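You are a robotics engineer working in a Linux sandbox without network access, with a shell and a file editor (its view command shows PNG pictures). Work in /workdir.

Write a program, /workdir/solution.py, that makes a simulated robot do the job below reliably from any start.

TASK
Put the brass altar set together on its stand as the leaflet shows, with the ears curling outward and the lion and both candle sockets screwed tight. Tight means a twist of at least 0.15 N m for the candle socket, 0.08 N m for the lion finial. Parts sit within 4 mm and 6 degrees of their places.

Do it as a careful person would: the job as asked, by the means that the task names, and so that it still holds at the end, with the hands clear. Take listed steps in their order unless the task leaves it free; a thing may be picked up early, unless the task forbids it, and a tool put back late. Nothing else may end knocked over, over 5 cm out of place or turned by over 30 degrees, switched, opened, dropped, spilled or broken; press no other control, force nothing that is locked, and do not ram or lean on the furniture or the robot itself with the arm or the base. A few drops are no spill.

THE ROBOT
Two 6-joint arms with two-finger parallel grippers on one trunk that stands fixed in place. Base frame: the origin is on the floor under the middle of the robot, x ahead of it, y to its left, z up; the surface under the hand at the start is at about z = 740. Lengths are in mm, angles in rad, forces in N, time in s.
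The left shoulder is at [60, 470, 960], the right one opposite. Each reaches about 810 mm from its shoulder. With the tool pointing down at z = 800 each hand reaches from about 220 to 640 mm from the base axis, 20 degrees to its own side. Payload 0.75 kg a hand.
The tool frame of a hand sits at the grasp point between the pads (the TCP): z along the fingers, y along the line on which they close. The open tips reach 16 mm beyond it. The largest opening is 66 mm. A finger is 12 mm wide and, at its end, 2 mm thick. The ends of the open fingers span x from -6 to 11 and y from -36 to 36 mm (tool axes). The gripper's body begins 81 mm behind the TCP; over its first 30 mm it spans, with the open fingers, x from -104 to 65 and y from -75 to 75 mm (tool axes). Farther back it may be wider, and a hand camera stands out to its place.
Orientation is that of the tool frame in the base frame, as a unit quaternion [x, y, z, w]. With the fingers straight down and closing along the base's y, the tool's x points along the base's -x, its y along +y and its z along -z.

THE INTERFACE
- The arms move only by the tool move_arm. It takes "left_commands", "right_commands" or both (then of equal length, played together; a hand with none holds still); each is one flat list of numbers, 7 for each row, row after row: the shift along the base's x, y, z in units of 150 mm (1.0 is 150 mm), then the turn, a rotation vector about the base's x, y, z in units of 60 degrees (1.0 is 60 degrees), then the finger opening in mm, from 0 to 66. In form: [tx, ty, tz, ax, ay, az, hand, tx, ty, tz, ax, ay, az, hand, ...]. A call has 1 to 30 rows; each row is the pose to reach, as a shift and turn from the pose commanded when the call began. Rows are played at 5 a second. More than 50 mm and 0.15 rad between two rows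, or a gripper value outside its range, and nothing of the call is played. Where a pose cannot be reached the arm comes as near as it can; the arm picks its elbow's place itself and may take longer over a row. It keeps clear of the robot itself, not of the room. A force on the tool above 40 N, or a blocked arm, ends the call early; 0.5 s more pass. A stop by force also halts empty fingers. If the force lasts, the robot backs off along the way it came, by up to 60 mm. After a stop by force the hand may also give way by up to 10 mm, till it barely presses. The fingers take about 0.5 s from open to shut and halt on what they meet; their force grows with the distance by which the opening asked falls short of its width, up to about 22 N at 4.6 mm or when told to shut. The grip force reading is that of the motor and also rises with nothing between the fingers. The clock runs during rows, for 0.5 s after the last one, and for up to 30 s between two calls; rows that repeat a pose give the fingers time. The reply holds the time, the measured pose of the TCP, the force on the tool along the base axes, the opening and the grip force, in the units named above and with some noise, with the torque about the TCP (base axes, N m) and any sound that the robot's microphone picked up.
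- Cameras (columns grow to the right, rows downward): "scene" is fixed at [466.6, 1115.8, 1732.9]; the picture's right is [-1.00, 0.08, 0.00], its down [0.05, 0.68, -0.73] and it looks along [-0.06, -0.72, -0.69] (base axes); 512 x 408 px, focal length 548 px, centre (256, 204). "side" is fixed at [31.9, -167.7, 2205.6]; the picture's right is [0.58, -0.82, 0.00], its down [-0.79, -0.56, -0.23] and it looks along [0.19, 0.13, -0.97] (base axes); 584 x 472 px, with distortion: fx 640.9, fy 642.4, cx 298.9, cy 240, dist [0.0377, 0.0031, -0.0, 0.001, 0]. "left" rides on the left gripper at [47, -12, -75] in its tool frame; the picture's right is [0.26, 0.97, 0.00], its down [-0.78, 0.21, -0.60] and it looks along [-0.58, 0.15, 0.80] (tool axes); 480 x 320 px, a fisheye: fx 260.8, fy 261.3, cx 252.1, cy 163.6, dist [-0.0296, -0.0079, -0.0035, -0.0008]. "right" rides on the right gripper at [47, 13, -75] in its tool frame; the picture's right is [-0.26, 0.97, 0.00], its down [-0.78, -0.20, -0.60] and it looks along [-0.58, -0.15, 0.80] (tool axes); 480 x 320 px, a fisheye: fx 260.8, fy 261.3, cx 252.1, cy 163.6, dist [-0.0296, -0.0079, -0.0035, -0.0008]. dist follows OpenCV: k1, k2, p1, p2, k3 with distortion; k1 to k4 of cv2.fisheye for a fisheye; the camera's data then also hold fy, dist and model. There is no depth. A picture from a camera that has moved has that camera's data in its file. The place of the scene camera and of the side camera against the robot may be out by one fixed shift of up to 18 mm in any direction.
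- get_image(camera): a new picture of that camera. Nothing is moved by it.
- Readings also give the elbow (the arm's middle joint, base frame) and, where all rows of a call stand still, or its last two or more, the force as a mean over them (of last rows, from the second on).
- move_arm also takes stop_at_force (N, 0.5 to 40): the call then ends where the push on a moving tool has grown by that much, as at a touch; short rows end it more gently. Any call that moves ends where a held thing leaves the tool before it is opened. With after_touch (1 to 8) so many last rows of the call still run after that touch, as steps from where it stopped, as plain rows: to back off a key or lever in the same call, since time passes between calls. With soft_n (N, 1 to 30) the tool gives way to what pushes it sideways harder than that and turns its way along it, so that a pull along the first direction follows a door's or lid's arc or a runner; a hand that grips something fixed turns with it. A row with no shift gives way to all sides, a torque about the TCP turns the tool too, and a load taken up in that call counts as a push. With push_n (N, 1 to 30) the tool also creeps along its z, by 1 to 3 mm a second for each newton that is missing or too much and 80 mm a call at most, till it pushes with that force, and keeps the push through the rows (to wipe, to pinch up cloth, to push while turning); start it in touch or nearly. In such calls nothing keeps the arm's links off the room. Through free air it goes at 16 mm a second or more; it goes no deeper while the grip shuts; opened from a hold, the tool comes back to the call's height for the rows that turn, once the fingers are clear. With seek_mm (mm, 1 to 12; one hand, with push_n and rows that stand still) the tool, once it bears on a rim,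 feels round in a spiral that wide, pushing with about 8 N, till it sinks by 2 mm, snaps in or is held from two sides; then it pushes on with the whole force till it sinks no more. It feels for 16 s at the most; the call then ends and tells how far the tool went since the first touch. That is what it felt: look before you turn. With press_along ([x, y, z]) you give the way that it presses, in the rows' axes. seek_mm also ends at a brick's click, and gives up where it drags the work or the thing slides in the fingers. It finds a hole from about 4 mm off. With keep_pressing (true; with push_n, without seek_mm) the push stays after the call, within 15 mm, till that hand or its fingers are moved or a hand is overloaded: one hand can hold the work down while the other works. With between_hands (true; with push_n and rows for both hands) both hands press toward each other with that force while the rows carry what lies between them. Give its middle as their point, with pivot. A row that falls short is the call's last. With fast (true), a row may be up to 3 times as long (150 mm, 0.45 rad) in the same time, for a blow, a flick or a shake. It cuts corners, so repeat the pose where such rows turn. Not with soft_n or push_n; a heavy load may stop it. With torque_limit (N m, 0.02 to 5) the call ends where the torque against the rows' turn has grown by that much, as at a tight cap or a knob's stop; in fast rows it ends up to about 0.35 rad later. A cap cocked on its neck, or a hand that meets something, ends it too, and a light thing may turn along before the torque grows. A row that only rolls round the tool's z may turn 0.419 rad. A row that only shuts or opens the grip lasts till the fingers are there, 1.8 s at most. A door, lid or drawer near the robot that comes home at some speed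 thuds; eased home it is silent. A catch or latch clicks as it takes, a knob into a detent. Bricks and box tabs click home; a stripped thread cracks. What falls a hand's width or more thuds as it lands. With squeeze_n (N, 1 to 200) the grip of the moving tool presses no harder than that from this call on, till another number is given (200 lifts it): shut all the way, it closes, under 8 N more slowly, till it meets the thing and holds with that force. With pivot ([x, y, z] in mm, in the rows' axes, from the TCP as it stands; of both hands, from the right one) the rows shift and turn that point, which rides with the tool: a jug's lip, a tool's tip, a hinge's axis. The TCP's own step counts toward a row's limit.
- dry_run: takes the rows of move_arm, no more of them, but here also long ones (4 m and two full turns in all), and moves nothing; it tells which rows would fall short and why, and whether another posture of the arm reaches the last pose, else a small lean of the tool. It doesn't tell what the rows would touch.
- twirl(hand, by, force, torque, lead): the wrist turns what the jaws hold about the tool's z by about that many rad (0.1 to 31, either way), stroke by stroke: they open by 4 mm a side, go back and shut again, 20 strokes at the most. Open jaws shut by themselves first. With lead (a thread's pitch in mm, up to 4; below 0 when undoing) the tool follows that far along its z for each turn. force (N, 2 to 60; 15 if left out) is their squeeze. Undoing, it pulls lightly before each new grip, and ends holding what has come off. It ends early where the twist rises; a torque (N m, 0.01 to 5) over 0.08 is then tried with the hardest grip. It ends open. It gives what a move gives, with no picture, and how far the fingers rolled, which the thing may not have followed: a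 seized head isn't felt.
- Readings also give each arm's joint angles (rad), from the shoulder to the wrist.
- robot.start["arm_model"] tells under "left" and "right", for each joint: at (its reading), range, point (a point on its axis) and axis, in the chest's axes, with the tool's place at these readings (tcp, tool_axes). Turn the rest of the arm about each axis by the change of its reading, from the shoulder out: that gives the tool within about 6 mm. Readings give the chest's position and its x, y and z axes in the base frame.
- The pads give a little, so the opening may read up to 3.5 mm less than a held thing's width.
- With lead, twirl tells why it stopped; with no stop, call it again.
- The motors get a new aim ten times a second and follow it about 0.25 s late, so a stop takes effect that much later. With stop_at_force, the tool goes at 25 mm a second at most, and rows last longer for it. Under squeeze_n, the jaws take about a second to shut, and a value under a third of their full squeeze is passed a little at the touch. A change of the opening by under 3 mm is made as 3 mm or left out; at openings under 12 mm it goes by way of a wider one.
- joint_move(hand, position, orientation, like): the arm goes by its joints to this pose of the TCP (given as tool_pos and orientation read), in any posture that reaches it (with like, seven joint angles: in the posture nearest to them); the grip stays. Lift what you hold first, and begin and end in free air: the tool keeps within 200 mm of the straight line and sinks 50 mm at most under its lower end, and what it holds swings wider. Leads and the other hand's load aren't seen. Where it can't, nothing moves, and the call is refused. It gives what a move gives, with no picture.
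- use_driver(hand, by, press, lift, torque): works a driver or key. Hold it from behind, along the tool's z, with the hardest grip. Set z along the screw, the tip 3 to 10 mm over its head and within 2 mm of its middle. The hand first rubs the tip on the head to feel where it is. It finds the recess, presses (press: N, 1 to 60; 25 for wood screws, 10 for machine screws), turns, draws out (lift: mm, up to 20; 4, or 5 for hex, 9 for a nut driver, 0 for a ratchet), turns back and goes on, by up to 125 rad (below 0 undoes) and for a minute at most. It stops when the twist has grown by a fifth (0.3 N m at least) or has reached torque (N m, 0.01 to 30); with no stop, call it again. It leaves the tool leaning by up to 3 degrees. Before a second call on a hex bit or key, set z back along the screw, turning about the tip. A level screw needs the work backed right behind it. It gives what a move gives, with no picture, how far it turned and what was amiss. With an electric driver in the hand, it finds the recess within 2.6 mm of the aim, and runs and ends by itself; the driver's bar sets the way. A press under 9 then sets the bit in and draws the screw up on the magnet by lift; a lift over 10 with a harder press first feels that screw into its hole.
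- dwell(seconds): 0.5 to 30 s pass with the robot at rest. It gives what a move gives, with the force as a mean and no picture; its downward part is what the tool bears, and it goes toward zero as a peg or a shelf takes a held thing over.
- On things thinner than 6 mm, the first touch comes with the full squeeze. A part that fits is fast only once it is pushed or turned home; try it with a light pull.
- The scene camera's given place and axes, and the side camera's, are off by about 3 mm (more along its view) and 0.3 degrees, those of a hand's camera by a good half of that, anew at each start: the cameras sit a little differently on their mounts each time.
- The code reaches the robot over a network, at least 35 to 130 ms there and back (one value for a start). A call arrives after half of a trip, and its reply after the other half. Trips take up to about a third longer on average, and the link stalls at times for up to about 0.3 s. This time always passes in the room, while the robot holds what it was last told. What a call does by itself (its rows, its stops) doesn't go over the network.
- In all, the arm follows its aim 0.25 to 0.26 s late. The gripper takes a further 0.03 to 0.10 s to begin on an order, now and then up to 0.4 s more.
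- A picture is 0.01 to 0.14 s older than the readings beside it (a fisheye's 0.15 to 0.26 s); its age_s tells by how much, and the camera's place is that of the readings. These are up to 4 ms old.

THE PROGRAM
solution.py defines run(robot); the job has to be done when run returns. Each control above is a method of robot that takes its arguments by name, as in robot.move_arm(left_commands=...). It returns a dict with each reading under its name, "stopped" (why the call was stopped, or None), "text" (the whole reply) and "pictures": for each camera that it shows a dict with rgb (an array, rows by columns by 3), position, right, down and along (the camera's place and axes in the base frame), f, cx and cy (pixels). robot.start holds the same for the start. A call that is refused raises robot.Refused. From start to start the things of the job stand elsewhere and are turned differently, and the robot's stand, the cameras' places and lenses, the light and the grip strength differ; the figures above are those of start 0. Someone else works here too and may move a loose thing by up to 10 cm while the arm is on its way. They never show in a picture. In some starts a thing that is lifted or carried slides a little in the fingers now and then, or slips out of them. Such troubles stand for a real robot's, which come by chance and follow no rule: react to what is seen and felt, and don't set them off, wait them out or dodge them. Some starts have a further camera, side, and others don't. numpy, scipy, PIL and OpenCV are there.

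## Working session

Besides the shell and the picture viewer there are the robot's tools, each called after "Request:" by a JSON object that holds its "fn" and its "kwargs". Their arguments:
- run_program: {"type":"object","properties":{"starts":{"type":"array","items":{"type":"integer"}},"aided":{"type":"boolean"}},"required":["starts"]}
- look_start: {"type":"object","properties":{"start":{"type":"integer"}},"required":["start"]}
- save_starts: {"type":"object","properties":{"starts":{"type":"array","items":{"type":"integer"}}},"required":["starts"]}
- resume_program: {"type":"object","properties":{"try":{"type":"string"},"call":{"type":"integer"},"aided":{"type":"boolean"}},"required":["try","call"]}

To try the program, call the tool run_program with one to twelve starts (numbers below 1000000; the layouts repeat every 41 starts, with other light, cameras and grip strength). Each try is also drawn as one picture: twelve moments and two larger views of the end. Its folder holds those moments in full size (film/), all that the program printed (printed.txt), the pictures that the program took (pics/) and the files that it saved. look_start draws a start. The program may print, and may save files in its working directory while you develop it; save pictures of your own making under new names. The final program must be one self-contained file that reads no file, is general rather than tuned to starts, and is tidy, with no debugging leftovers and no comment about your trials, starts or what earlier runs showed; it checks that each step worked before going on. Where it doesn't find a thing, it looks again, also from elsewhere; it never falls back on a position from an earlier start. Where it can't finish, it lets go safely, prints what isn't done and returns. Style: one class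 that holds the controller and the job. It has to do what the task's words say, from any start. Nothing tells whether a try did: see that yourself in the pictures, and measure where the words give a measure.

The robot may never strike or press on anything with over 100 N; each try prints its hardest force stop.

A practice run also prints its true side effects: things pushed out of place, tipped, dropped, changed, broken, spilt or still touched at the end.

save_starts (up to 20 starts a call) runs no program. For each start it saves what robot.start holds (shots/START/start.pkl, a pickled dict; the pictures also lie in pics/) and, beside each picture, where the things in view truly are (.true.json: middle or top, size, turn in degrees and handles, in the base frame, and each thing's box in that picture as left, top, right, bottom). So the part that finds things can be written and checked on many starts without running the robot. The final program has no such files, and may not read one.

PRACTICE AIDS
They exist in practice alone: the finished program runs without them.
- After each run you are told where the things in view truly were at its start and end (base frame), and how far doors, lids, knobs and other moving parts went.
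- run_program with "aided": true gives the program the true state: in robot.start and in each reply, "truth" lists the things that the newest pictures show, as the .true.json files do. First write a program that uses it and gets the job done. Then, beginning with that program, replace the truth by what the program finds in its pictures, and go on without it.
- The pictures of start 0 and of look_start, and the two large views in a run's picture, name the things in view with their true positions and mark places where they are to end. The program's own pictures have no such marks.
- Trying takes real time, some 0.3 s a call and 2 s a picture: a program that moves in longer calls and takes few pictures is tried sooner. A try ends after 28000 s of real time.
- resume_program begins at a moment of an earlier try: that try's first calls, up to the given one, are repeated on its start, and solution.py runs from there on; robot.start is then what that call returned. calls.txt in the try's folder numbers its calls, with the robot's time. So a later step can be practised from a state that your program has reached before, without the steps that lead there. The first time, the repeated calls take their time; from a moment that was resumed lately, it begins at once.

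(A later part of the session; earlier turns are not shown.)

```bash
cd /workdir; sed -n 330,624p src/g_work.py
```

```text
            if height < 1.5 or arm.press > 25:
                break
            before, height = height, self.lower(arm, seat, max(height - 4, -2), 3.0)
            arm.press += 4.0 * (height > before - 2.5)
        arm.press = 0.0
        self.play(arm, arm.q[None], learn=False)
        if height > seat.rise - 3:
            raise RuntimeError(f"the {arm.held.kind} doesn't go in")

    def release(self, arm, seat):
        """Leaves the held thing in the seat that it has entered, and checks that it sits."""
        thing = arm.held
        if seat.snug:
            self.press_home(arm, seat)
        self.let_go(arm, seat)
        arm.way_out = [(35, 35)]
        self.leave(arm)
        self.look(arm, thing, spread(6, 6))
        self.say("left", "off", twist_of(inverse(self.goal(seat) @ seat.turn) @ self.where(thing)) / spread(1, 1), "proof", round(thing.proof, 2))  # dev
        arm.way_out = [(seat.rise - 30, 0)] * (seat.rise > 30)
        self.leave(arm)
        if seat.base:
            seat.done = self.sits(seat, arm) and not thing.form.thread
            seat.turn = at(yaw=yaw_of(inverse(self.goal(seat)) @ thing.T))
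        elif thing.proof < 0.3:
            self.lose(thing)

    def put_aside(self, arm):
        """Lets go of a thing just over a free spot of the table, in the lowest attitude that the hand can manage."""
        thing, count = arm.held, 3000
        spots = self.rng.choice(self.spare_places(thing, 40)[:, :3, 3], count)
        poses = pose(spots, Rotation.from_quat(self.rng.normal(size=(count, 4))).as_rotvec())
        poses = raised(poses, TABLE_Z + 4 - carry(poses, thing.form.balls[:, :3])[..., 2].min(1))
        costs = self.grip_costs(arm, thing, poses[None], [self.grip_on(thing)], 15, keep=400)[0, 0]
        if costs.min() == np.inf:
            raise RuntimeError(f"there is no place for the {thing.kind}")
        self.place(arm, spot_at(poses[np.argmin(costs + 0.1 * carry(poses, thing.form.mesh.middle)[:, 2])]))
        self.lose(thing)

    def let_go(self, arm, seat):
        """Opens the fingers. A thing that is in its seat comes to rest there, within its play."""
        thing, T, doubt = arm.held, self.where(arm.held), spread(2, 1.5)
        if seat.base:
            offset = self.offset(thing, seat)
            shift = np.r_[offset[:2] / max(1, length(offset[:2]) / 1.5), max(offset[2], 0) if seat.snug else seat.rest]
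            T = at(*self.goal(seat)[:3, 3] + shift, yaw_of(T))
            tilt = 1.5 if thing.kind in ("ear", "candle") else 0.2
            doubt = spread((tilt, tilt, 1.5 * (thing.form.turns < 3)), (0.9, 0.9, 0.4 + seat.snug))
            thing.seat, seat.thing, seat.turned, seat.run = seat, thing, 0.0, 0.0
        arm.held = None
        self.put(thing, T, doubt, frame=pose(T[:3, 3]))
        self.jog(seat)
        self.fingers(arm, opening_for(arm.hold.width))

    def jog(self, seat):
        """Allows that the things under a seat have been pushed about in their play, together and singly."""
        bases = self.bases_of(seat)
        for base in bases:
            self.loosen([base], spread((0.03, 0.03, 0.2 * (base.form.turns < 3)), (0.2, 0.2, 0.03)))
        stack = sorted((base for base in bases if base.kind != "stand"), key=lambda base: base.T[2, 3])
        if stack:
            self.loosen(stack, spread((0.15, 0.15, 0.6 * (stack[0].form.turns < 3)), (0.5, 0.5, 0.03)))

    def sits(self, seat, arm):
        """Whether a part is seen to sit in its seat. In doubt, a hand looks at it from elsewhere."""
        thing, lines = seat.thing, []
        for _ in range(3):
            offset, upright = self.offset(thing, seat), lean_of(thing.T) < 5 * DEG
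            if thing.proof > 0.2 and upright and length(offset[:2]) < 3.5 and offset[2] < seat.rest + 3:
                return True
            top = carry(thing.T, thing.form.mesh.V.max(0) * UP)
            q = self.viewpoint(arm, [top], lines, 0.5) if len(lines) < 2 else None
            if q is not None:
                self.travel(arm, q, 66)
                lines.append(unit(top - self.look(arm, thing, spread(6, 6)).T[:3, 3]))
                self.say("checked", thing.kind, round(thing.proof, 2), self.offset(thing, seat), round(lean_of(thing.T) / DEG, 1))  # dev
        if thing.proof < 0.2:
            self.lose(thing)
        return False

    # ------------------------------------------------------------ screwing

    def turn(self, arm, axis, angle, speed, **options):
        """Turns the tool clockwise about an upright axis. Returns why it stopped and how far it turned."""
        start = self.tool(arm)
        way = self.joints(arm, about(axis, at(yaw=-np.linspace(0, angle, 60))) @ start)
        stopped = self.play(arm, self.paced(arm, np.unwrap(way, axis=0), speed), learn=False, **options)
        return stopped, (20 * DEG - yaw_of(self.tool(arm) @ inverse(start))) % (2 * np.pi) - 20 * DEG

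    def stroke(self, arm, thing, span, left, drags, steps, need):
        """Turns a gripped part by up to an angle while pressing on it. It goes in small steps, so many at first and
        whenever the twist rises. Drags collects the wrist's twists while the part runs freely. Returns the angle,
        and the twist if the part took what is needed with nothing left of its thread: a leaning hand may bind
        earlier."""
        thread, axis, start = thing.form.thread, pose(thing.T[:3, 3]), self.tool(arm)[2, 3]
        turned, twists, borne, firm = 0.0, [], [0.0, 0.0], False
        press, late = thread.press[0] + 3 * bool(steps), left < span + 180 * DEG
        while span - turned > 3 * DEG and not firm:
            arm.press = min(press + 2 * sum(twist > 0.08 for twist in twists), thread.press[1])
            if steps:
                stopped, angle = self.turn(arm, axis, 3.5 * DEG, 12.0, rest=1)
            else:
                stopped, angle = self.turn(arm, axis, min(span - turned, 180 * DEG), 38.0, rest=1,
                                           torque_limit=0.07 if late else 0.2)
            along = -self.tool(arm)[:3, 2]
            turned += angle
            twists.append((arm.torque @ along - np.median(drags)) / along[2])
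            borne.append(min(twists[-1], thread.purchase * (arm.force[2] + 8)))
            ended = turned > left - 10 * DEG
            firm = twists[-1] > 0.45 or ended and np.mean(borne[-3:]) > need
            self.say("turned", round(turned / DEG), "of", round(left / DEG), "twist", round(twists[-1], 2), "F", arm.force[2], "gap", arm.gap, "z", round(self.tool(arm)[2, 3] - axis[2, 3], 1))  # dev
            if (stopped and "torque" not in stopped or arm.gap < thread.holds[0].width - 5
                    or self.tool(arm)[2, 3] < start - 9):
                break
            if not stopped and not steps and not late:
                drags.append(arm.torque @ along)
            steps = 3 if stopped or twists[-1] > 0.07 else max(steps - 1, 0)
        arm.press = 0.0
        self.play(arm, arm.q[None], learn=False, rest=1)
        return turned, max(borne[-1], np.mean(borne[-3:])) if firm and ended else 0.0

    def thread_left(self, seat):
        """The most that a part may still have to run down its thread. One that faces a way shows it exactly. The
        longer the hand has turned beyond the thread's length, the sooner its end is believed."""
        turns = seat.thing.form.thread.turns
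        if seat.thing.form.turns == 1:
            seat.run -= wrap(seat.run + yaw_of(inverse(self.goal(seat) @ seat.turn) @ seat.thing.T))
        return 2 * np.pi * turns - seat.run - np.interp(seat.turned - turns, (0.5, 1.5), (0, 30 * DEG))

    def on_thread(self, seat):
        """Whether a part stands on its thread and, if it has been turned for a while, has gone down it."""
        if not (seat.thing and seat.thing.form.thread):
            return False
        offset = self.offset(seat.thing, seat)
        return length(offset[:2]) < 8 if offset[2] < seat.rest - 1 else length(offset[:2]) < 3.5 and seat.turned < 3

    def screw(self, seat):
        """Screws the part that stands on its thread down, stroke by stroke, until it takes a firm twist at the
        thread's end, and does so again with a new grip. There a whole candlestick turns along, which limits the
        twist."""
        thing, thread, faces = seat.thing, seat.thing.form.thread, seat.thing.form.turns == 1
        arm, hold, yaws = self.best_stroke(seat)
        self.say("screw", arm.hand, "pitch", np.round(lean_of(hold.T @ DOWN) / DEG), "span", round((yaws[0] - yaws[-1]) / DEG))  # dev
        self.park(self.other(arm))
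        drags, firm, binds, last, reach = [0.1], 0, 0, None, spread((0, 0, 25 * faces), (2, 2, 2))
        limit = max(seat.turned, thread.turns) + 2
        while firm < 2:
            if seat.turned > limit or binds > 2 or not self.on_thread(seat):
                raise RuntimeError(f"the {thing.kind} doesn't get tight")
            first = 0
            if thread.flats is not None:
                off = abs(wrap(yaws[:-6, None] - yaw_of(thing.T) - thread.flats, np.pi)).min(1)
                first = np.argmin(np.maximum(off, 8 * DEG) + 0.12 * (yaws[0] - yaws[:-6]))
            poses = pose(thing.T[:3, 3]) @ at(yaw=yaws) @ hold.T
            if last is not None:
                way = self.joints(arm, poses[first:max(last, first) + 1][::-1])
                self.swing(arm, way, 42.0)
                self.look(arm, thing, reach)
                self.say("stroke", "off", self.offset(thing, seat), "yaw", round(yaw_of(thing.T) / DEG), "total", round(seat.turned * 360), "left", round(self.thread_left(seat) / DEG), "proof", round(thing.proof, 2))  # dev
                self.settle(arm, pose(thing.T[:3, 3]) @ at(yaw=yaws[first]) @ hold.T, 1.2, 2)
            else:
                self.reach_for(arm, thing, inverse(thing.T) @ poses[first], hold.width + 2, 35)
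            self.shut(arm, thing, hold)
            left, beyond = self.thread_left(seat), seat.turned - thread.turns
            angle, twist = self.stroke(arm, thing, yaws[first] - yaws[-1], left, drags, 5 * (left < 30 * DEG),
                                       np.interp(beyond, (0.3, 0.9), thread.firm))
            firm = firm * (angle < 50 * DEG or beyond > 0.2) + (twist > 0)
            binds = (binds + 1) * (angle < 15 * DEG and not twist)
            self.fingers(arm, opening_for(hold.width + 2), 2)
            last = min(first + int(angle / (5 * DEG)), len(yaws) - 1)
            run = np.clip(angle - LOST_MOTION * (not faces), 0, max(left, 0))
            seat.turned, seat.run = seat.turned + max(angle, 20 * DEG) / (2 * np.pi), seat.run + run
            thing.T = thing.T @ at(z=-run / (2 * np.pi), yaw=-run * faces)
            self.loosen([thing], spread((0.2, 0.2, 8 * faces), (0.5, 0.5, 0.25)))
            self.jog(seat)
        self.leave(arm)
        self.look(arm, thing, reach)
        self.say("tight", "total", round(seat.turned * 360), "off", self.offset(thing, seat), "yaw", round(yaw_of(thing.T) / DEG), "left", round(self.thread_left(seat) / DEG, 1))  # dev
        home = self.thread_left(seat) < 5 * DEG or not faces
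        seat.done = self.sits(seat, arm) and self.offset(thing, seat)[2] < 2 and home
        if seat.done:
            print(f"The {thing.kind} went down {seat.run / (2 * np.pi):.2f} turns and took {twist:.2f} N m.")

    # ------------------------------------------------------------ the job

    def next_leg(self, seats):
        """A thing for one of these seats, which are for one kind of part, and its first leg."""
        things = [thing for thing in self.all_of(seats[0].kind) if not (thing.seat and thing.seat.done or thing.lost)]
        legs = [[self.plan(thing, seat, relay=False) for seat in seats] for thing in things]
        pairings = [list(zip(range(len(things)), order)) for order in itertools.permutations(range(len(seats)))]
        pairs = min(pairings, key=lambda pairs: sum(min(legs[t][s].cost, 12) for t, s in pairs))
        t, s = min(pairs, key=lambda pair: (not things[pair[0]].holder, not things[pair[0]].seat,
                                            legs[pair[0]][pair[1]].cost))
        return things[t], self.plan(things[t], seats[s]) if legs[t][s].cost > RELAY_COST + 1.5 else legs[t][s]

    def carry_out(self, thing, leg):
        """Takes a thing along a leg of its way, unless it sits so in the fingers that the leg needs a new plan."""
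        if leg.cost == np.inf and thing.holder:
            return self.put_aside(thing.holder)
        if leg.cost == np.inf:
            raise RuntimeError(f"no hand can bring the {thing.kind} to its place")
        self.say("leg", thing.kind, leg.arm.hand, "cost", round(leg.cost, 2), "pitch", np.round(lean_of(leg.hold.T @ DOWN) / DEG), "width", leg.hold.width, "swap" if hasattr(leg, "swap") else "slide" if hasattr(leg, "slide") else "relay" if leg.seat.base is None else "")  # dev
        if hasattr(leg, "slide"):
            return self.slide(leg.arm, thing, leg.hold, *leg.slide)
        picked = not thing.holder
        if picked:
            self.pick(leg.arm, thing, leg.hold)
        if not thing.holder:
            return
        if hasattr(leg, "swap"):
            self.hand_over(leg.arm, *leg.swap)
        elif not picked or self.seat_costs(leg.arm, thing, leg.seat, [self.grip_on(thing)]).min() < leg.cost + 2:
            self.place(leg.arm, leg.seat)

    def hemmed_in(self):
        """A loose thing that the parts before it would put out of reach, and its leg to a better place."""
        for thing in self.things[2:]:
            if not (thing.lost or thing.seat or thing.kind == "ear"):
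                last = max(k for k, seat in enumerate(self.seats) if seat.kind == thing.kind)
                ghosts = [entry for seat in self.seats[:last] if not seat.thing
                          for entry in placed(KINDS[seat.kind].solids, self.goal(seat))]
                holds = thing.form.holds
                with self.supposing(ghosts):
                    later = min((self.pick_costs(arm, thing, holds)[0].min(1) + [hold.cost for hold in holds]).min()
                                for arm in self.arms)
                leg = self.plan(thing, None, ghosts=ghosts) if later > 4.5 and ghosts else None
                if leg and leg.cost < later + RELAY_COST:
                    return thing, leg
        return None

    def step(self):
        """Does the next piece of the job."""
        if self.room is None:
            return self.study(self.survey())
        kind = next(seat.kind for seat in self.seats if not seat.done)
        seats = [seat for seat in self.seats if seat.kind == kind and not seat.done]
        held = next((arm.held for arm in self.arms if arm.held), None)
        needed = {seat.kind for seat in self.seats if not seat.done}
        lost = [thing for thing in self.things if thing.lost and thing.kind in needed]
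        loose = [seat for seat in seats if self.on_thread(seat)]
        self.mark(kind)  # dev
        if self.stand.lost:
            self.seek(self.stand)
        elif held:
            if held.holder.misses:
                self.check_load(held.holder)
            self.carry_out(*(self.next_leg(seats) if held.kind == kind else (held, self.plan(held, None))))
        elif lost:
            self.seek(lost[0])
        elif loose:
            self.screw(loose[0])
        else:
            self.carry_out(*(kind in ("burner", "foot") and self.hemmed_in() or self.next_leg(seats)))

    def recover(self):
        """Brings the hands out of where something went wrong."""
        for arm in self.arms:
            arm.press = 0.0
            if not arm.held and arm.opening < 1:
                self.fingers(arm, opening_for(max(arm.gap, arm.hold.width if arm.hold else 0)))
            self.leave(arm)

    def attempt(self, action):
        """Gets the hands free and does something. Returns whether that went well."""
        try:
            self.recover()
            action()
            return True
        except (RuntimeError, ValueError, self.robot.Refused) as mishap:
            print(f"Setback: {mishap}.")
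            self.say("SETBACK", mishap)  # dev
            return False

    def stand_back(self):
        """Sets down what is still held and takes both hands away."""
        for arm in self.arms:
            while arm.held:
                self.carry_out(arm.held, self.plan(arm.held, None))
        for arm in self.arms:
            self.park(arm)

    def work(self):
        most, tries = 0, 0
        while tries < TRIES and not all(seat.done for seat in self.seats):
            self.attempt(self.step)
            done = sum(seat.done for seat in self.seats)
            most, tries = max(most, done), (tries + 1) * (done <= most)
        if self.room is not None:
            any(self.attempt(self.stand_back) for _ in range(3))
        undone = [seat.kind for seat in self.seats if not seat.done]
        print("Not done: " + ", ".join(undone) + "." if undone else "The altar set is together.")


def run(robot):
    AltarJob(robot).work()
```

```bash
cd /workdir; sed -n 1,290p src/e_job.py
```

```text
from b_see import *
from d_parts import *

# ---------------------------------------------------------------- the controller and the job

ARM_DOUBT = np.r_[np.array([1.2, 0.6, 0.7, 3.2, 2.5, 3.0]) * DEG, spread((0.4, 0.5, 0.05), (7, 3.5, 1.2)),
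                  spread(0.25, (1.5, 1.5, 2.8))]  # joints' zeros, the shoulder's mount, the camera's mount
ROUNDING = 0.032 * DEG  # of the joints' readings
COUNTS = {"stand": 1, "rack": 1, "burner": 1, "ear": 2, "lid": 1, "lion": 1, "foot": 2, "baluster": 2, "catcher": 2,
          "sleeve": 2, "socket": 2, "candle": 2}
RELAY_COST = 2.5
TRIES = 18  # steps and setbacks for one part
HEAVY = 0.2  # kg
LOST_MOTION = 12 * DEG  # by which a screwed part may lag the hand in one stroke
PADS = at(2.5, 0, 10)
SLIDE = spread((2, 15, 3), (7, 0.7, 7))  # how far a thing may shift between the pads
FAR_SLIDE = spread((2, 15, 3), (25, 0.7, 25))
CELL = 4.0
GRID = np.stack(np.meshgrid(np.arange(100, 1000, CELL), np.arange(-700, 850, CELL), indexing="ij"), -1)


class AltarJob:
    """Holds what is known of the arms and the parts, moves the arms and does the job."""

    def __init__(self, robot):
        self.robot = robot
        self.rng = np.random.default_rng(1)
        self.arms = [Rec(hand=hand, span=np.arange(24) + 24 * i, error=np.zeros(24), held=None, hold=None,
                         read=np.zeros(6), opening=66.0, press=0.0, way_out=[], misses=0, trim=np.zeros(12),
                         trim_cov=np.diag(np.full(18, 0.07 * DEG) ** 2))
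                     for i, hand in enumerate(HANDS)]
        kinds = [kind for kind, count in COUNTS.items() for _ in range(count)]
        self.things = [Rec(kind=kind, form=KINDS[kind], span=np.arange(6) + 48 + 6 * i, T=np.eye(4), holder=None,
                           lost=True, seat=None, fit=None, proof=0.0, missed=0) for i, kind in enumerate(kinds)]
        self.cov = np.diag(np.r_[ARM_DOUBT, np.zeros(6), ARM_DOUBT, np.zeros(6), np.ones(6 * len(kinds))] ** 2)
        self.stand, self.rack = self.things[:2]
        self.seats = seats_on(self.stand)
        self.room, self.bare, self.ghosts, self.shunned = None, None, [], []
        self.note(robot.start)
        for arm in self.arms:
            arm.mount = inverse(self.tool(arm)) @ read_camera(robot.start["pictures"][arm.hand]).given
            self.forget_aim(arm)

    def all_of(self, kind):
        return [thing for thing in self.things if thing.kind == kind]

    # ------------------------------------------------------------ readings and motion

    def note(self, reply):
        """Keeps the readings of a reply. The tool's place refines the rounded joint angles."""
        for arm in self.arms:
            q = np.array(reply[arm.hand + "_joint angles"])[JOINTS] * SENSE[arm.hand]
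            if abs(q - arm.read).max() > 0.04 * DEG:
                links = frames(SHOULDER[arm.hand], q)
                J = (adjoint(pose(-links[-1][:3, 3])) @ joint_twists(links))[3:]
                miss = np.array(reply[arm.hand + "_tool_pos"]) - links[-1][:3, 3]
                arm.read, arm.q = q, q + J.T @ np.linalg.solve(J @ J.T + 1e5 * np.eye(3), miss)
                self.new_stance(arm)
            arm.gap, arm.squeeze = reply[arm.hand + "_finger_gap"], reply[arm.hand + "_grip_force"]
            arm.force = np.array(reply.get(arm.hand + "_mean force", reply[arm.hand + "_ft_force"]))
            arm.torque = np.array(reply[arm.hand + "_torque"])
        return reply

    def new_stance(self, arm):
        """Forgets what pictures have told of the rounding of an arm's readings."""
        span = arm.span[18:]
        arm.error[18:], self.cov[span], self.cov[:, span] = 0, 0, 0
        self.cov[span, span] = ROUNDING ** 2

    def links(self, arm, q=None, error=None):
        """Where the links truly are at these readings."""
        error = arm.error if error is None else error
        return frames(SHOULDER[arm.hand] @ nudge(error[6:12]), (arm.q if q is None else q) + error[:6] + error[18:])

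    def tool(self, arm, q=None):
        return self.links(arm, q)[-1]

    def joints(self, arm, T):
        """The readings at which the tool truly has these poses."""
        return joints_for(inverse(SHOULDER[arm.hand] @ nudge(arm.error[6:12])) @ T, 1) - arm.error[:6]

    def where(self, thing):
        return thing.T if thing.holder is None else self.tool(thing.holder) @ thing.T

    def give(self, arm, q):
        """How far the joints sag at these angles, and how far they trail their aim when they slide."""
        torques = weight_torques(q, (arm.held.form.kg if arm.held else 0.0) - arm.press / 9.81)
        return SAG * torques + arm.trim[:6], np.maximum(friction_band(torques) + arm.trim[6:], 0.03 * DEG)

    def aimed(self, arm):
        """The joint angles that the motors aim at."""
        options = [joints_for(inverse(SHOULDER[arm.hand]) @ arm.aim, flip) for flip in (1, -1)]
        q = min(options, key=lambda option: abs(option - arm.q).sum())
        swing = q[3] - arm.q[3] if abs(arm.q[4]) < 8 * DEG else 0.0
        return q + np.array([0, 0, 0, -1, 0, 1]) * swing

    def send(self, arm, aims, opening=None, **options):
        """Plays tool poses, as the robot reckons them, row by row. Returns why it stopped, if it did."""
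        arm.opening = arm.opening if opening is None else float(np.clip(opening, 0, 66))
        for first in range(0, len(aims), 30):
            chunk = aims[first:first + 30]
            rows = np.c_[(chunk[:, :3, 3] - arm.aim[:3, 3]) / 150,
                         twist_of(chunk @ inverse(arm.aim))[:, :3] / (60 * DEG), np.full(len(chunk), arm.opening)]
            reply = self.note(self.robot.move_arm(**{arm.hand + "_commands": rows.ravel().tolist()}, **options))
            arm.aim = chunk[-1]
            if reply["stopped"] or "out of reach" in reply["text"]:
                self.forget_aim(arm)
                self.say("stopped:", (reply["stopped"] or reply["text"].split("out of reach")[1])[:90])  # dev
                if arm.held and "left the tool" in reply["text"]:
                    self.note(self.robot.dwell(seconds=1.0))
                self.check_grip(arm)
                return reply["stopped"] or "out of reach"
        self.check_grip(arm)
        return None

    def check_grip(self, arm):
        thing = arm.held
        if thing and arm.gap < 0.33 * arm.first_gap:
            thing.T, thing.holder, thing.lost, arm.held = self.where(thing), None, True, None
            raise RuntimeError(f"the {thing.kind} slipped out of the fingers")

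    def forget_aim(self, arm):
        """After a call that moved the aim by itself, takes it to be where the arm would rest as it stands."""
        arm.press = 0.0
        arm.aim = frames(SHOULDER[arm.hand], arm.q - self.give(arm, arm.q)[0])[-1]
        arm.trim_cov[12:, 12:] += np.diag(spread(1.0, 5.0) ** 2)

    def play(self, arm, path, opening=None, learn=True, rest=2, **options):
        """Takes the joints through rows of angles, aiming past them by their sag and friction."""
        path = np.r_[arm.q[None], path]
        sag, band = self.give(arm, path)
        sides = [np.clip((self.aimed(arm) - arm.q + sag[0]) / band[0], -1, 1)]
        for step in np.diff(path, axis=0):
            sides.append(np.clip(sides[-1] + step / (0.07 * DEG), -1, 1))
        aims = frames(SHOULDER[arm.hand], (path - sag + np.array(sides) * band)[1:])[-1]
        starts = np.r_[arm.aim[None], aims[:-1]]
        steps = twist_of(inverse(starts) @ aims)
        counts = 1 + np.maximum(length(steps[:, :3]) / 0.145, length(steps[:, 3:]) / 48).astype(int)
        rows = [between(start, aim, np.arange(1, n + 1) / n) for start, aim, n in zip(starts, aims, counts)]
        stopped = self.send(arm, np.concatenate(rows + [aims[[-1] * rest]]), opening, **options)
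        arm.trim_cov[:6, :6] += np.diag(np.minimum(0.002 * abs(path[-1] - path[0]) + 0.005 * DEG, 0.07 * DEG) ** 2)
        if learn and not stopped and abs(arm.q - path[-1]).max() < 5 * DEG:
            sliding = (abs(sides[-1]) > 0.99) & (abs(path[-1] - path[max(0, len(path) - 4)]) > 0.25 * DEG)
            self.learn(arm, arm.q - path[-1], sides[-1], np.where(sliding, 0.04 * DEG, 0.6 * band[-1]))
        return stopped

    def learn(self, arm, miss, sides, loose):
        """Corrects the joints' sag and friction, and the aim that the robot holds, by how far a move missed."""
        links = frames(SHOULDER[arm.hand], arm.q)
        J = adjoint(pose(-links[-1][:3, 3])) @ joint_twists(links)
        J[:3] = links[-1][:3, :3].T @ J[:3]
        spill = np.linalg.pinv(J)
        H = np.c_[np.eye(6), -np.diag(sides), spill]
        noise = spill * spread(0.13, 0.45) ** 2 @ spill.T + np.diag(loose ** 2)
        gain = arm.trim_cov @ H.T @ np.linalg.inv(H @ arm.trim_cov @ H.T + noise)
        change = gain @ miss
        arm.trim, arm.aim = arm.trim + change[:12], pose(change[15:]) @ arm.aim @ pose(turn=change[12:15])
        arm.trim_cov -= gain @ H @ arm.trim_cov

    def paced(self, arm, way, speed):
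        """Rows along a dense way of joint angles, at a speed in mm a row, eased at both ends."""
        poses = self.tool(arm, way)
        moves = twist_of(inverse(poses[:-1]) @ poses[1:])
        effort = np.max([length(moves[:, 3:]), 310 * length(moves[:, :3]), 200 * abs(np.diff(way, axis=0)).max(1)], 0)
        marks = np.r_[0, np.cumsum(effort + 1e-6)]
        count = 1
        while True:
            pace = np.minimum(np.minimum(0.4 * np.arange(1, count + 1), 0.2 * np.arange(count, 0, -1) ** 1.5), 1)
            if pace.sum() * speed >= marks[-1]:
                spots = np.cumsum(pace) / pace.sum() * marks[-1]
                return np.stack([np.interp(spots, marks, column) for column in way.T], -1)
            count += 1

    def line(self, arm, *goals, speed=20.0, **options):
        """Takes the tool straight from each true pose to the next."""
        poses = [between(*ends, np.linspace(0, 1, 25)) for ends in zip((self.tool(arm), *goals), goals)]
        way = np.unwrap(self.joints(arm, np.concatenate(poses)), axis=0)
        return self.play(arm, self.paced(arm, np.clip(way, LOWER, UPPER), speed), **options)

    def swing(self, arm, stops, speed=36.0, **options):
        """Takes the joints straight from each set of angles to the next."""
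        stops = np.array([arm.q, *stops])
        marks = np.linspace(0, len(stops) - 1, 60 * len(stops))
        way = np.stack([np.interp(marks, np.arange(len(stops)), column) for column in stops.T], -1)
        stopped = self.play(arm, self.paced(arm, way, speed), **options)
        if not stopped and abs(arm.q - stops[-1]).max() > 25 * DEG:
            self.say("REPOSE", arm.q / DEG, stops / DEG)  # dev
            self.repose(arm, stops[-1])
        return stopped

    def repose(self, arm, q):
        """Goes to these joint angles where rows have left the wrist in another posture."""
        T, like = frames(SHOULDER[arm.hand], q)[-1], np.zeros(7)
        like[JOINTS] = q * SENSE[arm.hand]
        try:
            self.note(self.robot.joint_move(hand=arm.hand, position=T[:3, 3].tolist(), like=like.tolist(),
                                            orientation=Rotation.from_matrix(T[:3, :3]).as_quat().tolist()))
        except self.robot.Refused:
            return
        arm.aim = T
        self.play(arm, q[None], learn=False, rest=2)

    def fingers(self, arm, opening, rows=3, **options):
        return self.send(arm, arm.aim[None].repeat(rows, 0), opening, **options)

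    # ------------------------------------------------------------ the filter

    def picture(self, arm):
        """Takes a picture. Its camera's given axes refine the rounded joint angles; its given place is shifted."""
        cam = read_camera(self.robot.get_image(camera=arm.hand)["pictures"][arm.hand])
        links = frames(SHOULDER[arm.hand], arm.q)
        J = adjoint(inverse(links[-1])) @ joint_twists(links) / spread(0.03, 0.1)[:, None]
        miss = np.r_[twist_of(inverse(links[-1]) @ cam.given @ inverse(arm.mount))[:3] / (0.03 * DEG), 0, 0, 0]
        arm.q = arm.q + np.linalg.solve(J.T @ J + np.eye(6) / (0.05 * DEG) ** 2, J.T @ miss)
        cam.arm, cam.stances = arm, [Rec(arm=a, q=a.q, gap=a.gap, read=a.read) for a in (arm, self.other(arm))]
        return self.pose_camera(cam)

    def pose_camera(self, cam, without=None):
        """Gives a picture its camera's true pose, and the bodies that may hide something in it."""
        tools = [self.tool(stance.arm, stance.q) for stance in cam.stances]
        cam.T = tools[0] @ cam.arm.mount @ nudge(cam.arm.error[12:18])
        back = inverse(cam.T)
        cam.bodies = [(finger, back @ tool @ at(y=side * stance.gap / 2))
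                      for tool, stance in zip(tools, cam.stances) for finger, side in zip(FINGERS, (1, -1))]
        cam.bodies += [(t.form.mesh, back @ self.where(t)) for t in self.things if not t.lost and t is not without]
        return cam

    def put(self, thing, T, doubt, holder=None, frame=None):
        """Sets a thing's pose, in the base frame or in a tool's, and the doubt of it in a frame."""
        frame = pose(carry(T, thing.form.mesh.middle * UP)) if frame is None else frame
        A = adjoint(inverse(T) @ frame) * doubt
        self.cov[thing.span], self.cov[:, thing.span] = 0, 0
        self.cov[np.ix_(thing.span, thing.span)] = A @ A.T + 1e-12 * np.eye(6)
        thing.T, thing.holder, thing.lost, thing.missed = T, holder, False, 0

    def loosen(self, things, doubt, frame=None):
        """Allows that some things have moved a little as one, in a frame or about the foot of the first."""
        frame = pose(things[0].T[:3, 3]) if frame is None else frame
        A = np.concatenate([adjoint(inverse(thing.T) @ frame) * doubt for thing in things])
        span = np.concatenate([thing.span for thing in things])
        self.cov[np.ix_(span, span)] += A @ A.T

    def belief(self):
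        return self.cov.copy(), [arm.error.copy() for arm in self.arms], [(thing.T, thing.fit) for thing in self.things]

    def believe(self, belief):
        self.cov = belief[0].copy()
        for arm, error in zip(self.arms, belief[1]):
            arm.error = error.copy()
        for thing, entry in zip(self.things, belief[2]):
            thing.T, thing.fit = entry

    def in_view(self, cam, things, y):
        """The fingers and things in the camera's frame after the change y of the filter's state and of each body's
        own misfit; and how their twists follow y."""
        arm, carriers, entries = cam.arm, {None: (np.eye(4), np.zeros((6, len(y))))}, []
        for stance in cam.stances:
            hand, span = stance.arm.hand, stance.arm.span
            links, moves = self.links(stance.arm, stance.q, stance.arm.error + y[span]), np.zeros((6, len(y)))
            moves[:, span[:6]] = moves[:, span[18:]] = joint_twists(links)
            moves[:, span[6:12]] = adjoint(SHOULDER[hand])
            carriers[hand] = links[-1], moves
            entries += [(finger, hand, at(y=side * stance.gap / 2), None) for finger, side in zip(FINGERS, (1, -1))]
        entries += [(t.form.mesh, t.holder and t.holder.hand, t.T @ nudge(y[t.span]), t.span) for t in things]
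        tool, eye_moves = carriers[arm.hand][0], carriers[arm.hand][1].copy()
        eye = tool @ arm.mount @ nudge((arm.error + y[arm.span])[12:18])
        eye_moves[:, arm.span[12:18]] = adjoint(eye)
        bodies, blocks = [], []
        for index, (shape, hand, T, span) in enumerate(entries):
            T, own = carriers[hand][0] @ T, len(self.cov) + 6 * index + np.arange(6)
            block = adjoint(inverse(T)) @ (carriers[hand][1] - eye_moves)
            block[:, own] = np.eye(6)
            if span is not None:
                block[:, span] = np.eye(6)
            bodies.append((shape, inverse(eye) @ T @ nudge(y[own])))
            blocks.append(block)
        return bodies, np.concatenate(blocks)

    @staticmethod
    def misfit(cam, shape, T, floor):
        """The covariance of the twist by which a body's outline may seem to be off in one picture."""
        sight = shape.middle - inverse(T)[:3, 3]
        pixel = length(sight) / cam.f[0]
        shift = floor + 0.2 * pixel
        A = adjoint(pose(shape.middle)) * np.r_[np.full(3, shift / shape.radius), np.full(3, shift)]
        depth = np.r_[0, 0, 0, sight * 0.25 * pixel / shape.radius]
        return A @ A.T + np.outer(depth, depth)

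    def absorb(self, cam, only=None, turn=(0, 0, 0), with_fingers=False):
        """Corrects the arms' errors and the things' poses by the edges in a picture, or by those of some things."""
```

```bash
cd /workdir; sed -n 290,547p src/e_job.py
```

```text
        """Corrects the arms' errors and the things' poses by the edges in a picture, or by those of some things."""
        stale = cam.stances[0].read is not cam.arm.read
        if stale:
            self.new_stance(cam.arm)
        self.pose_camera(cam)
        things = [thing for thing in self.things if not thing.lost]
        size, count = len(self.cov), len(things) + 4
        self.cov[cam.arm.span[:18], cam.arm.span[:18]] += (0.006 * ARM_DOUBT) ** 2
        prior = block_diag(self.cov, *[self.misfit(cam, *body, 0.08 if index > 3 else 0.8)
                                       for index, body in enumerate(cam.bodies)])
        y = np.zeros(len(prior))
        y[cam.arm.span[12:15]] = turn
        wanted = [k for k, thing in enumerate(things, 4) if only is None or any(thing is other for other in only)]
        for index in wanted:
            things[index - 4].fit = None
        for reach, lenient, shrink in ((12, 0.05, (1, 0.7, 0.5)), (7, 0.15, (0.4, 0.25, 0.15)), (4, 0.3, (0.1, 0, 0))):
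            bodies, A = self.in_view(cam, things, y)
            e = visible_edges(cam, bodies, [0, 1] * with_fingers + wanted)
            if e is None:
                return
            find_edges(cam, e, reach, lenient)
            J = np.zeros((len(e.x), count, 6))
            J[np.arange(len(e.x)), e.body] = np.c_[cross(e.x, e.normal), e.normal] / e.size[:, None]
            J, spread_of = J.reshape(len(e.x), -1), prior @ A.T
            S, start = A @ spread_of, A @ y
            wide = np.minimum(np.sqrt(((J @ S) * J).sum(1)) * 1.5, 6.0)
            fellows = np.bincount(e.body)[e.body]
            worth = np.minimum(1, (60 + 0.1 * fellows) / (fellows + 1))  # the points of one body share their errors
            for share in shrink:
                sigma = np.hypot(share * wide, 0.9)
                offsets, trust = match(e, J @ (A @ y - start), sigma)
                weighted = J.T * worth * trust / sigma ** 2
                solver = np.linalg.inv(np.eye(len(S)) + weighted @ J @ S)
                y = spread_of @ (solver @ (weighted @ (offsets + J @ start)))
        self.cov -= spread_of[:size] @ solver @ weighted @ J @ spread_of[:size].T
        self.cov = (self.cov + self.cov.T) / 2
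        for arm in self.arms:
            arm.error = arm.error + y[arm.span]
        for index, thing in enumerate(things, 4):
            thing.T = thing.T @ nudge(y[thing.span])
            mine = some(e, (e.body == index) & e.marked)
            if len(mine.x) >= 12:
                gain, seen = contrast(cam, mine, bodies[index][1], 1.7 * np.median(mine.size))
                thing.fit = gain / seen if seen >= max(12, len(mine.x) / 2) else None
        if stale:
            self.new_stance(cam.arm)
        self.pose_camera(cam)

    # ------------------------------------------------------------ finding things

    def ground(self, spots):
        """The height of the table at some spots, or of the stand or, once the work has begun, the rack on it."""
        height = np.full(spots.shape[:-1], TABLE_Z)
        for thing in [self.stand] + [self.rack] * (self.room is not None):
            local = carry(inverse(thing.T), np.concatenate([spots, 0 * spots[..., :1]], -1))
            size = thing.form.mesh.V.max(0)
            height += size[2] * ((abs(local[..., :2]) < size[:2]).all(-1) & (not thing.lost))
        return height

    def table_map(self, cams, stuffs, height):
        """For each cell at a height over the ground: in how many pictures it shows the stuffs, and is in view."""
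        points = np.concatenate([GRID, self.ground(GRID)[..., None] + height], -1)
        like, free = np.zeros((2, len(cams), *GRID.shape[:2]), np.float32)
        for k, cam in enumerate(cams):
            X = carry(inverse(cam.T), points)
            uv = project(cam, X)
            free[k] = open_at(cam, uv) & (length(X) < 2.6 * (cam.T[2, 3] - TABLE_Z))
            like[k] = sum(stuff_at(cam, stuff, uv) for stuff in stuffs) * free[k]
        likely = like.sum(0) > 0.25 * free.sum(0)
        for k, cam in enumerate(cams):
            asked = likely & (free[k] > 0)
            X = carry(inverse(cam.T), points[asked])
            depth, stuff = first_hit(cam.bodies[2:], unit(X))
            free[k][asked] = (depth > length(X)) & ~np.isin(stuff, stuffs)
        return (like * free).sum(0), free.sum(0)

    def blobs(self, cams, stuffs, height, split):
        """The patches of some stuffs that no known thing accounts for, or their lobes."""
        shown, seen = self.table_map(cams, stuffs, height)
        mask = ndimage.binary_opening(shown > (0.5 if split else 0.62) * seen + 0.1, np.ones((2, 2)))
        labels, count = ndimage.label(mask)
        if split and count:
            depth = ndimage.gaussian_filter(ndimage.distance_transform_edt(mask), 1.0)
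            peaks, count = ndimage.label(mask & (depth == ndimage.maximum_filter(depth, 5)))
            labels = peaks[tuple(ndimage.distance_transform_edt(peaks == 0, return_indices=True)[1])] * mask
        found = [GRID[labels == k] for k in range(1, count + 1)]
        return [Rec(cells=cells, middle=cells.mean(0)) for cells in found if len(cells) > 6]

    def best_views(self, cams, point, count):
        """The pictures that show a point from nearest."""
        def rank(cam):
            X = carry(inverse(cam.T), point + 22 * np.r_[np.eye(3), -np.eye(3)[:2]])
            return length(X).mean() / (open_at(cam, project(cam, X)).mean() ** 3 + 1e-3)

        return [cam for cam in sorted(cams, key=rank)[:count] if rank(cam) < 2500]

    def recognise(self, cams, form, middle, reach=14.0):
        """The best pose of a kind of part at rest near a spot, and its score."""
        tries = []
        for rest in form.rests:
            upright = lean_of(rest) < 0.1
            steps = 1 if upright and form.turns > 2 else 10 // (form.turns if upright else 1)
            for step in range(steps):
                frame = at(*middle, self.ground(middle), step * 36 * DEG)
                wide = spread((0, 0, 22 * (steps > 1)), (reach, reach, 0))
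                tries.append(best_pose(cams[:3], form.mesh, frame @ rest, frame, wide, self.rng, 2, 120) + (wide,))
        refined = [best_pose(cams, form.mesh, T, pose(carry(T, form.mesh.middle)), 0.4 * wide, self.rng, 3, 100)
                   for T, _, wide in sorted(tries, key=lambda entry: -entry[1])[:2]]
        return max(refined, key=lambda entry: entry[1])

    def search(self, cams, split=False):
        """Looks in these pictures for the things that are lost. A tall thing that is seen from one side only
        stands at the near end of its patch."""
        if self.stand.lost:
            self.refind_stand(cams)
        for stuffs, height in (((PINE, RED), 20), ((BRASS,), 7), ((RED,), 6), ((RED,), 25)):
            wanted = [t for t in self.things if t.lost and t.form.stuff == stuffs[0]]
            offers = []
            for blob in self.blobs([self.pose_camera(cam) for cam in cams], stuffs, height, split) if wanted else []:
                blob.views = self.best_views(cams, np.r_[blob.middle, self.ground(blob.middle) + 15], 5)
                for kind in sorted({thing.kind for thing in wanted}) if blob.views else []:
                    size = np.prod(np.ptp(KINDS[kind].mesh.V[:, :2], axis=0)) / CELL ** 2
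                    nearest = np.argsort(sum(length(blob.cells - cam.T[:2, 3]) for cam in blob.views))
                    spots = [blob.middle, blob.cells[nearest[:int(0.7 * size)]].mean(0)]
                    if (0.5 if kind == "rack" else 0.15) < len(blob.cells) / size < 6:
                        offers += [(*self.recognise(blob.views, KINDS[kind], spot), kind, blob)
                                   for spot in spots[:1 + (length(spots[0] - spots[1]) > 12)]]
            for T, score, kind, blob in sorted(offers, key=lambda offer: -offer[1]):
                thing = next((t for t in wanted if t.lost and t.kind == kind), None)
                if thing and score > 0.4 and blob.views and self.confirm(blob.views, thing, T):
                    blob.views = []
            if PINE in stuffs and not self.rack.lost and any(t.lost and t.kind in RACKED for t in self.things):
                self.fill_rack(cams)

    def confirm(self, cams, thing, T):
        """Takes a lost thing to rest at about a pose, if the edges in these pictures bear that out."""
        before = self.belief()
        self.set_down(thing, T, 3.0)
        for cam in cams:
            self.absorb(cam, [thing])
        thing.lost = self.borne_out(cams, thing) < 0.3
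        T = thing.T
        self.believe(before)
        if not thing.lost:
            self.set_down(thing, T, 2.0)
        return not thing.lost

    def borne_out(self, cams, thing):
        return np.mean([support(self.pose_camera(cam, thing), thing.form.mesh, self.where(thing)) for cam in cams])

    def set_down(self, thing, T, doubt):
        """Notes that a thing rests at a pose, to within so many mm sideways."""
        upright = lean_of(T) < 0.1
        yaw = 0.01 if upright and thing.form.turns > 2 else min(2 * doubt / thing.form.mesh.radius / DEG, 8)
        tilt = 0.15 if upright else 4
        self.put(thing, T, spread((tilt, tilt, yaw), (doubt, doubt, 0.15 if upright else 1.0)), frame=pose(T[:3, 3]))

    def fill_rack(self, cams):
        """Finds which way round the rack stands and what stands in its slots."""
        views = self.best_views([self.pose_camera(cam) for cam in cams], carry(self.rack.T, (0, 0, 50)), 5)
        options = []
        for R in (self.rack.T, self.rack.T @ at(yaw=np.pi)):
            found = []
            for kind, x in RACK_SLOTS:
                slot = R @ at(x, 0, RACK_FLOOR)
                if any(not t.lost and length(self.where(t)[:3, 3] - slot[:3, 3]) < 5 for t in self.all_of(kind)):
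                    found.append((slot, 1.0, slot, None))
                    continue
                found.append(max((best_pose(views, KINDS[kind].mesh, slot @ at(yaw=yaw), slot, spread(1, (3, 3, 0)),
                                            self.rng, 2, 60) + (slot @ at(yaw=yaw), kind) for yaw in (0, np.pi)),
                                 key=lambda entry: entry[1]))
            options.append((sum(entry[1] for entry in found), found))
        for _, score, slot, kind in max(options, key=lambda option: option[0])[1]:
            thing = next((t for t in self.all_of(kind) if t.lost), None)
            if thing and score > 0.2:
                self.put(thing, slot, spread((2, 2, 3 if kind == "ear" else 0.01), (2, 2, 0.2)), frame=slot)

    def stand_spot(self, cams):
        """The pose at which the stand covers the most wood and felt, if there is any."""
        shown, seen = self.table_map([self.pose_camera(cam) for cam in cams], (WOOD, RED), STAND_TOP)
        share = (shown / (seen + 1)).astype(np.float32)
        best = (0, None)
        for yaw in np.arange(0, 180, 5) * DEG:
            spots = abs(np.stack(np.mgrid[-50:51, -50:51], -1) * CELL @ at(yaw=yaw)[:2, :2])
            votes = cv2.filter2D(share, -1, (spots < (190, 58)).all(-1).astype(np.float32), borderType=0)
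            if votes.max() > best[0]:
                best = (votes.max(), at(*GRID[np.unravel_index(votes.argmax(), votes.shape)], TABLE_Z, yaw))
        return best[1]

    def refind_stand(self, cams):
        """Finds the stand after it has been moved, and with it all that sits on it."""
        stand, known, T = self.stand, self.stand.T, self.stand_spot(cams)
        if T is not None:
            T = T @ at(yaw=np.pi * (T[:3, 0] @ known[:3, 0] < 0))
            for reach in (spread((0, 0, 7), (30, 30, 0)), spread((0, 0, 1.5), (6, 6, 0))):
                T = best_pose(cams, stand.form.mesh, T, pose(T[:3, 3]), reach, self.rng)[0]
            if self.confirm(cams, stand, T):
                for thing in (thing for thing in self.things if thing.seat):
                    self.set_down(thing, stand.T @ inverse(known) @ thing.T, 2.0)

    def find_stand(self, cams):
        """Finds the stand in pictures whose cameras are not yet known well, and from it the arms' errors."""
        stand, T = self.stand, self.stand_spot(cams)
        if T is None:
            return False
        self.set_down(stand, T, 25.0)
        good = 0
        for cam in sorted(cams, key=lambda cam: -self.share_in_view(cam, stand)):
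            if self.share_in_view(cam, stand) > 0.35:
                self.pose_camera(cam, stand)
                doubt = np.sqrt(np.diag(self.cov)[cam.arm.span[3:6]].sum()) / DEG
                T, score = best_pose([cam], stand.form.mesh, stand.T, cam.T, spread(min(3 * doubt + 2, 13), 0),
                                     self.rng, 5, 900)
                if score > 0.35:
                    self.absorb(cam, None, twist_of(inverse(cam.T) @ stand.T @ inverse(T) @ cam.T)[:3], True)
                    good += (stand.fit or 0) > 0.5
        stand.lost = good < 4
        return not stand.lost

    def share_in_view(self, cam, thing):
        points = carry(inverse(self.pose_camera(cam).T) @ thing.T, thing.form.balls[:, :3])
        return open_at(cam, project(cam, points)).mean()

    def reabsorb(self, cams):
        """Fits everything to these pictures anew, starting from what is known."""
        self.cov[:48], self.cov[:, :48] = 0, 0
        self.cov[:48, :48] = np.diag(np.tile(np.r_[0.4 * ARM_DOUBT, np.full(6, ROUNDING)], 2) ** 2)
        for thing in self.things:
            if not thing.lost:
                self.loosen([thing], spread((0, 0, 1 if thing.form.turns <= 2 else 0), (2, 2, 0)))
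        for cam in cams:
            self.absorb(cam, with_fingers=True)

    def map_room(self, cams):
        """Finds where the table is bare, and how far each spot over it is from things that aren't of the job."""
        cells = GRID[::2, ::2]
        levels = (np.arange(42) + 0.5) * 2 * CELL
        points = np.concatenate([cells, np.full(cells.shape[:2] + (1,), TABLE_Z)], -1)

        def sight(spots):
            shown, seen = np.zeros(spots.shape[:-1]), np.zeros(spots.shape[:-1])
            for cam in cams:
                uv = project(cam, carry(inverse(cam.T), spots))
                free = open_at(cam, uv) & (stuff_at(cam, BRASS, uv) < 0.5)
                shown, seen = shown + free * (stuff_at(cam, TEAL, uv) > 0.7), seen + free
            return shown > np.minimum(0.3 * seen, 1), seen

        bare, seen = sight(points)
        hull = cv2.convexHull(np.argwhere(ndimage.binary_opening(bare, iterations=4))[:, ::-1].astype(np.int32))
        table = cv2.fillConvexPoly(np.zeros(bare.shape, np.uint8), hull, 1) > 0
        apart = clearance(pose(points + 5 * UP), np.zeros((1, 4)), self.solids(), 60.0)
        covered = ndimage.binary_opening(~bare & (seen > 1) & (apart > 10), np.ones((3, 3)))
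        taken = ndimage.binary_erosion(table, iterations=3) & covered & (apart > 30)
        taken = ndimage.binary_dilation(ndimage.binary_opening(taken, iterations=2), iterations=4, mask=covered)
        filled = np.zeros(bare.shape + levels.shape, bool)
        filled[taken] = np.cumsum(sight(points[taken][:, None] + levels[:, None] * UP)[0], axis=1) < 2
        self.room = ndimage.distance_transform_edt(~filled, 2 * CELL).astype(np.float32)
        self.bare = ndimage.distance_transform_edt(table & ~taken, 2 * CELL)
```

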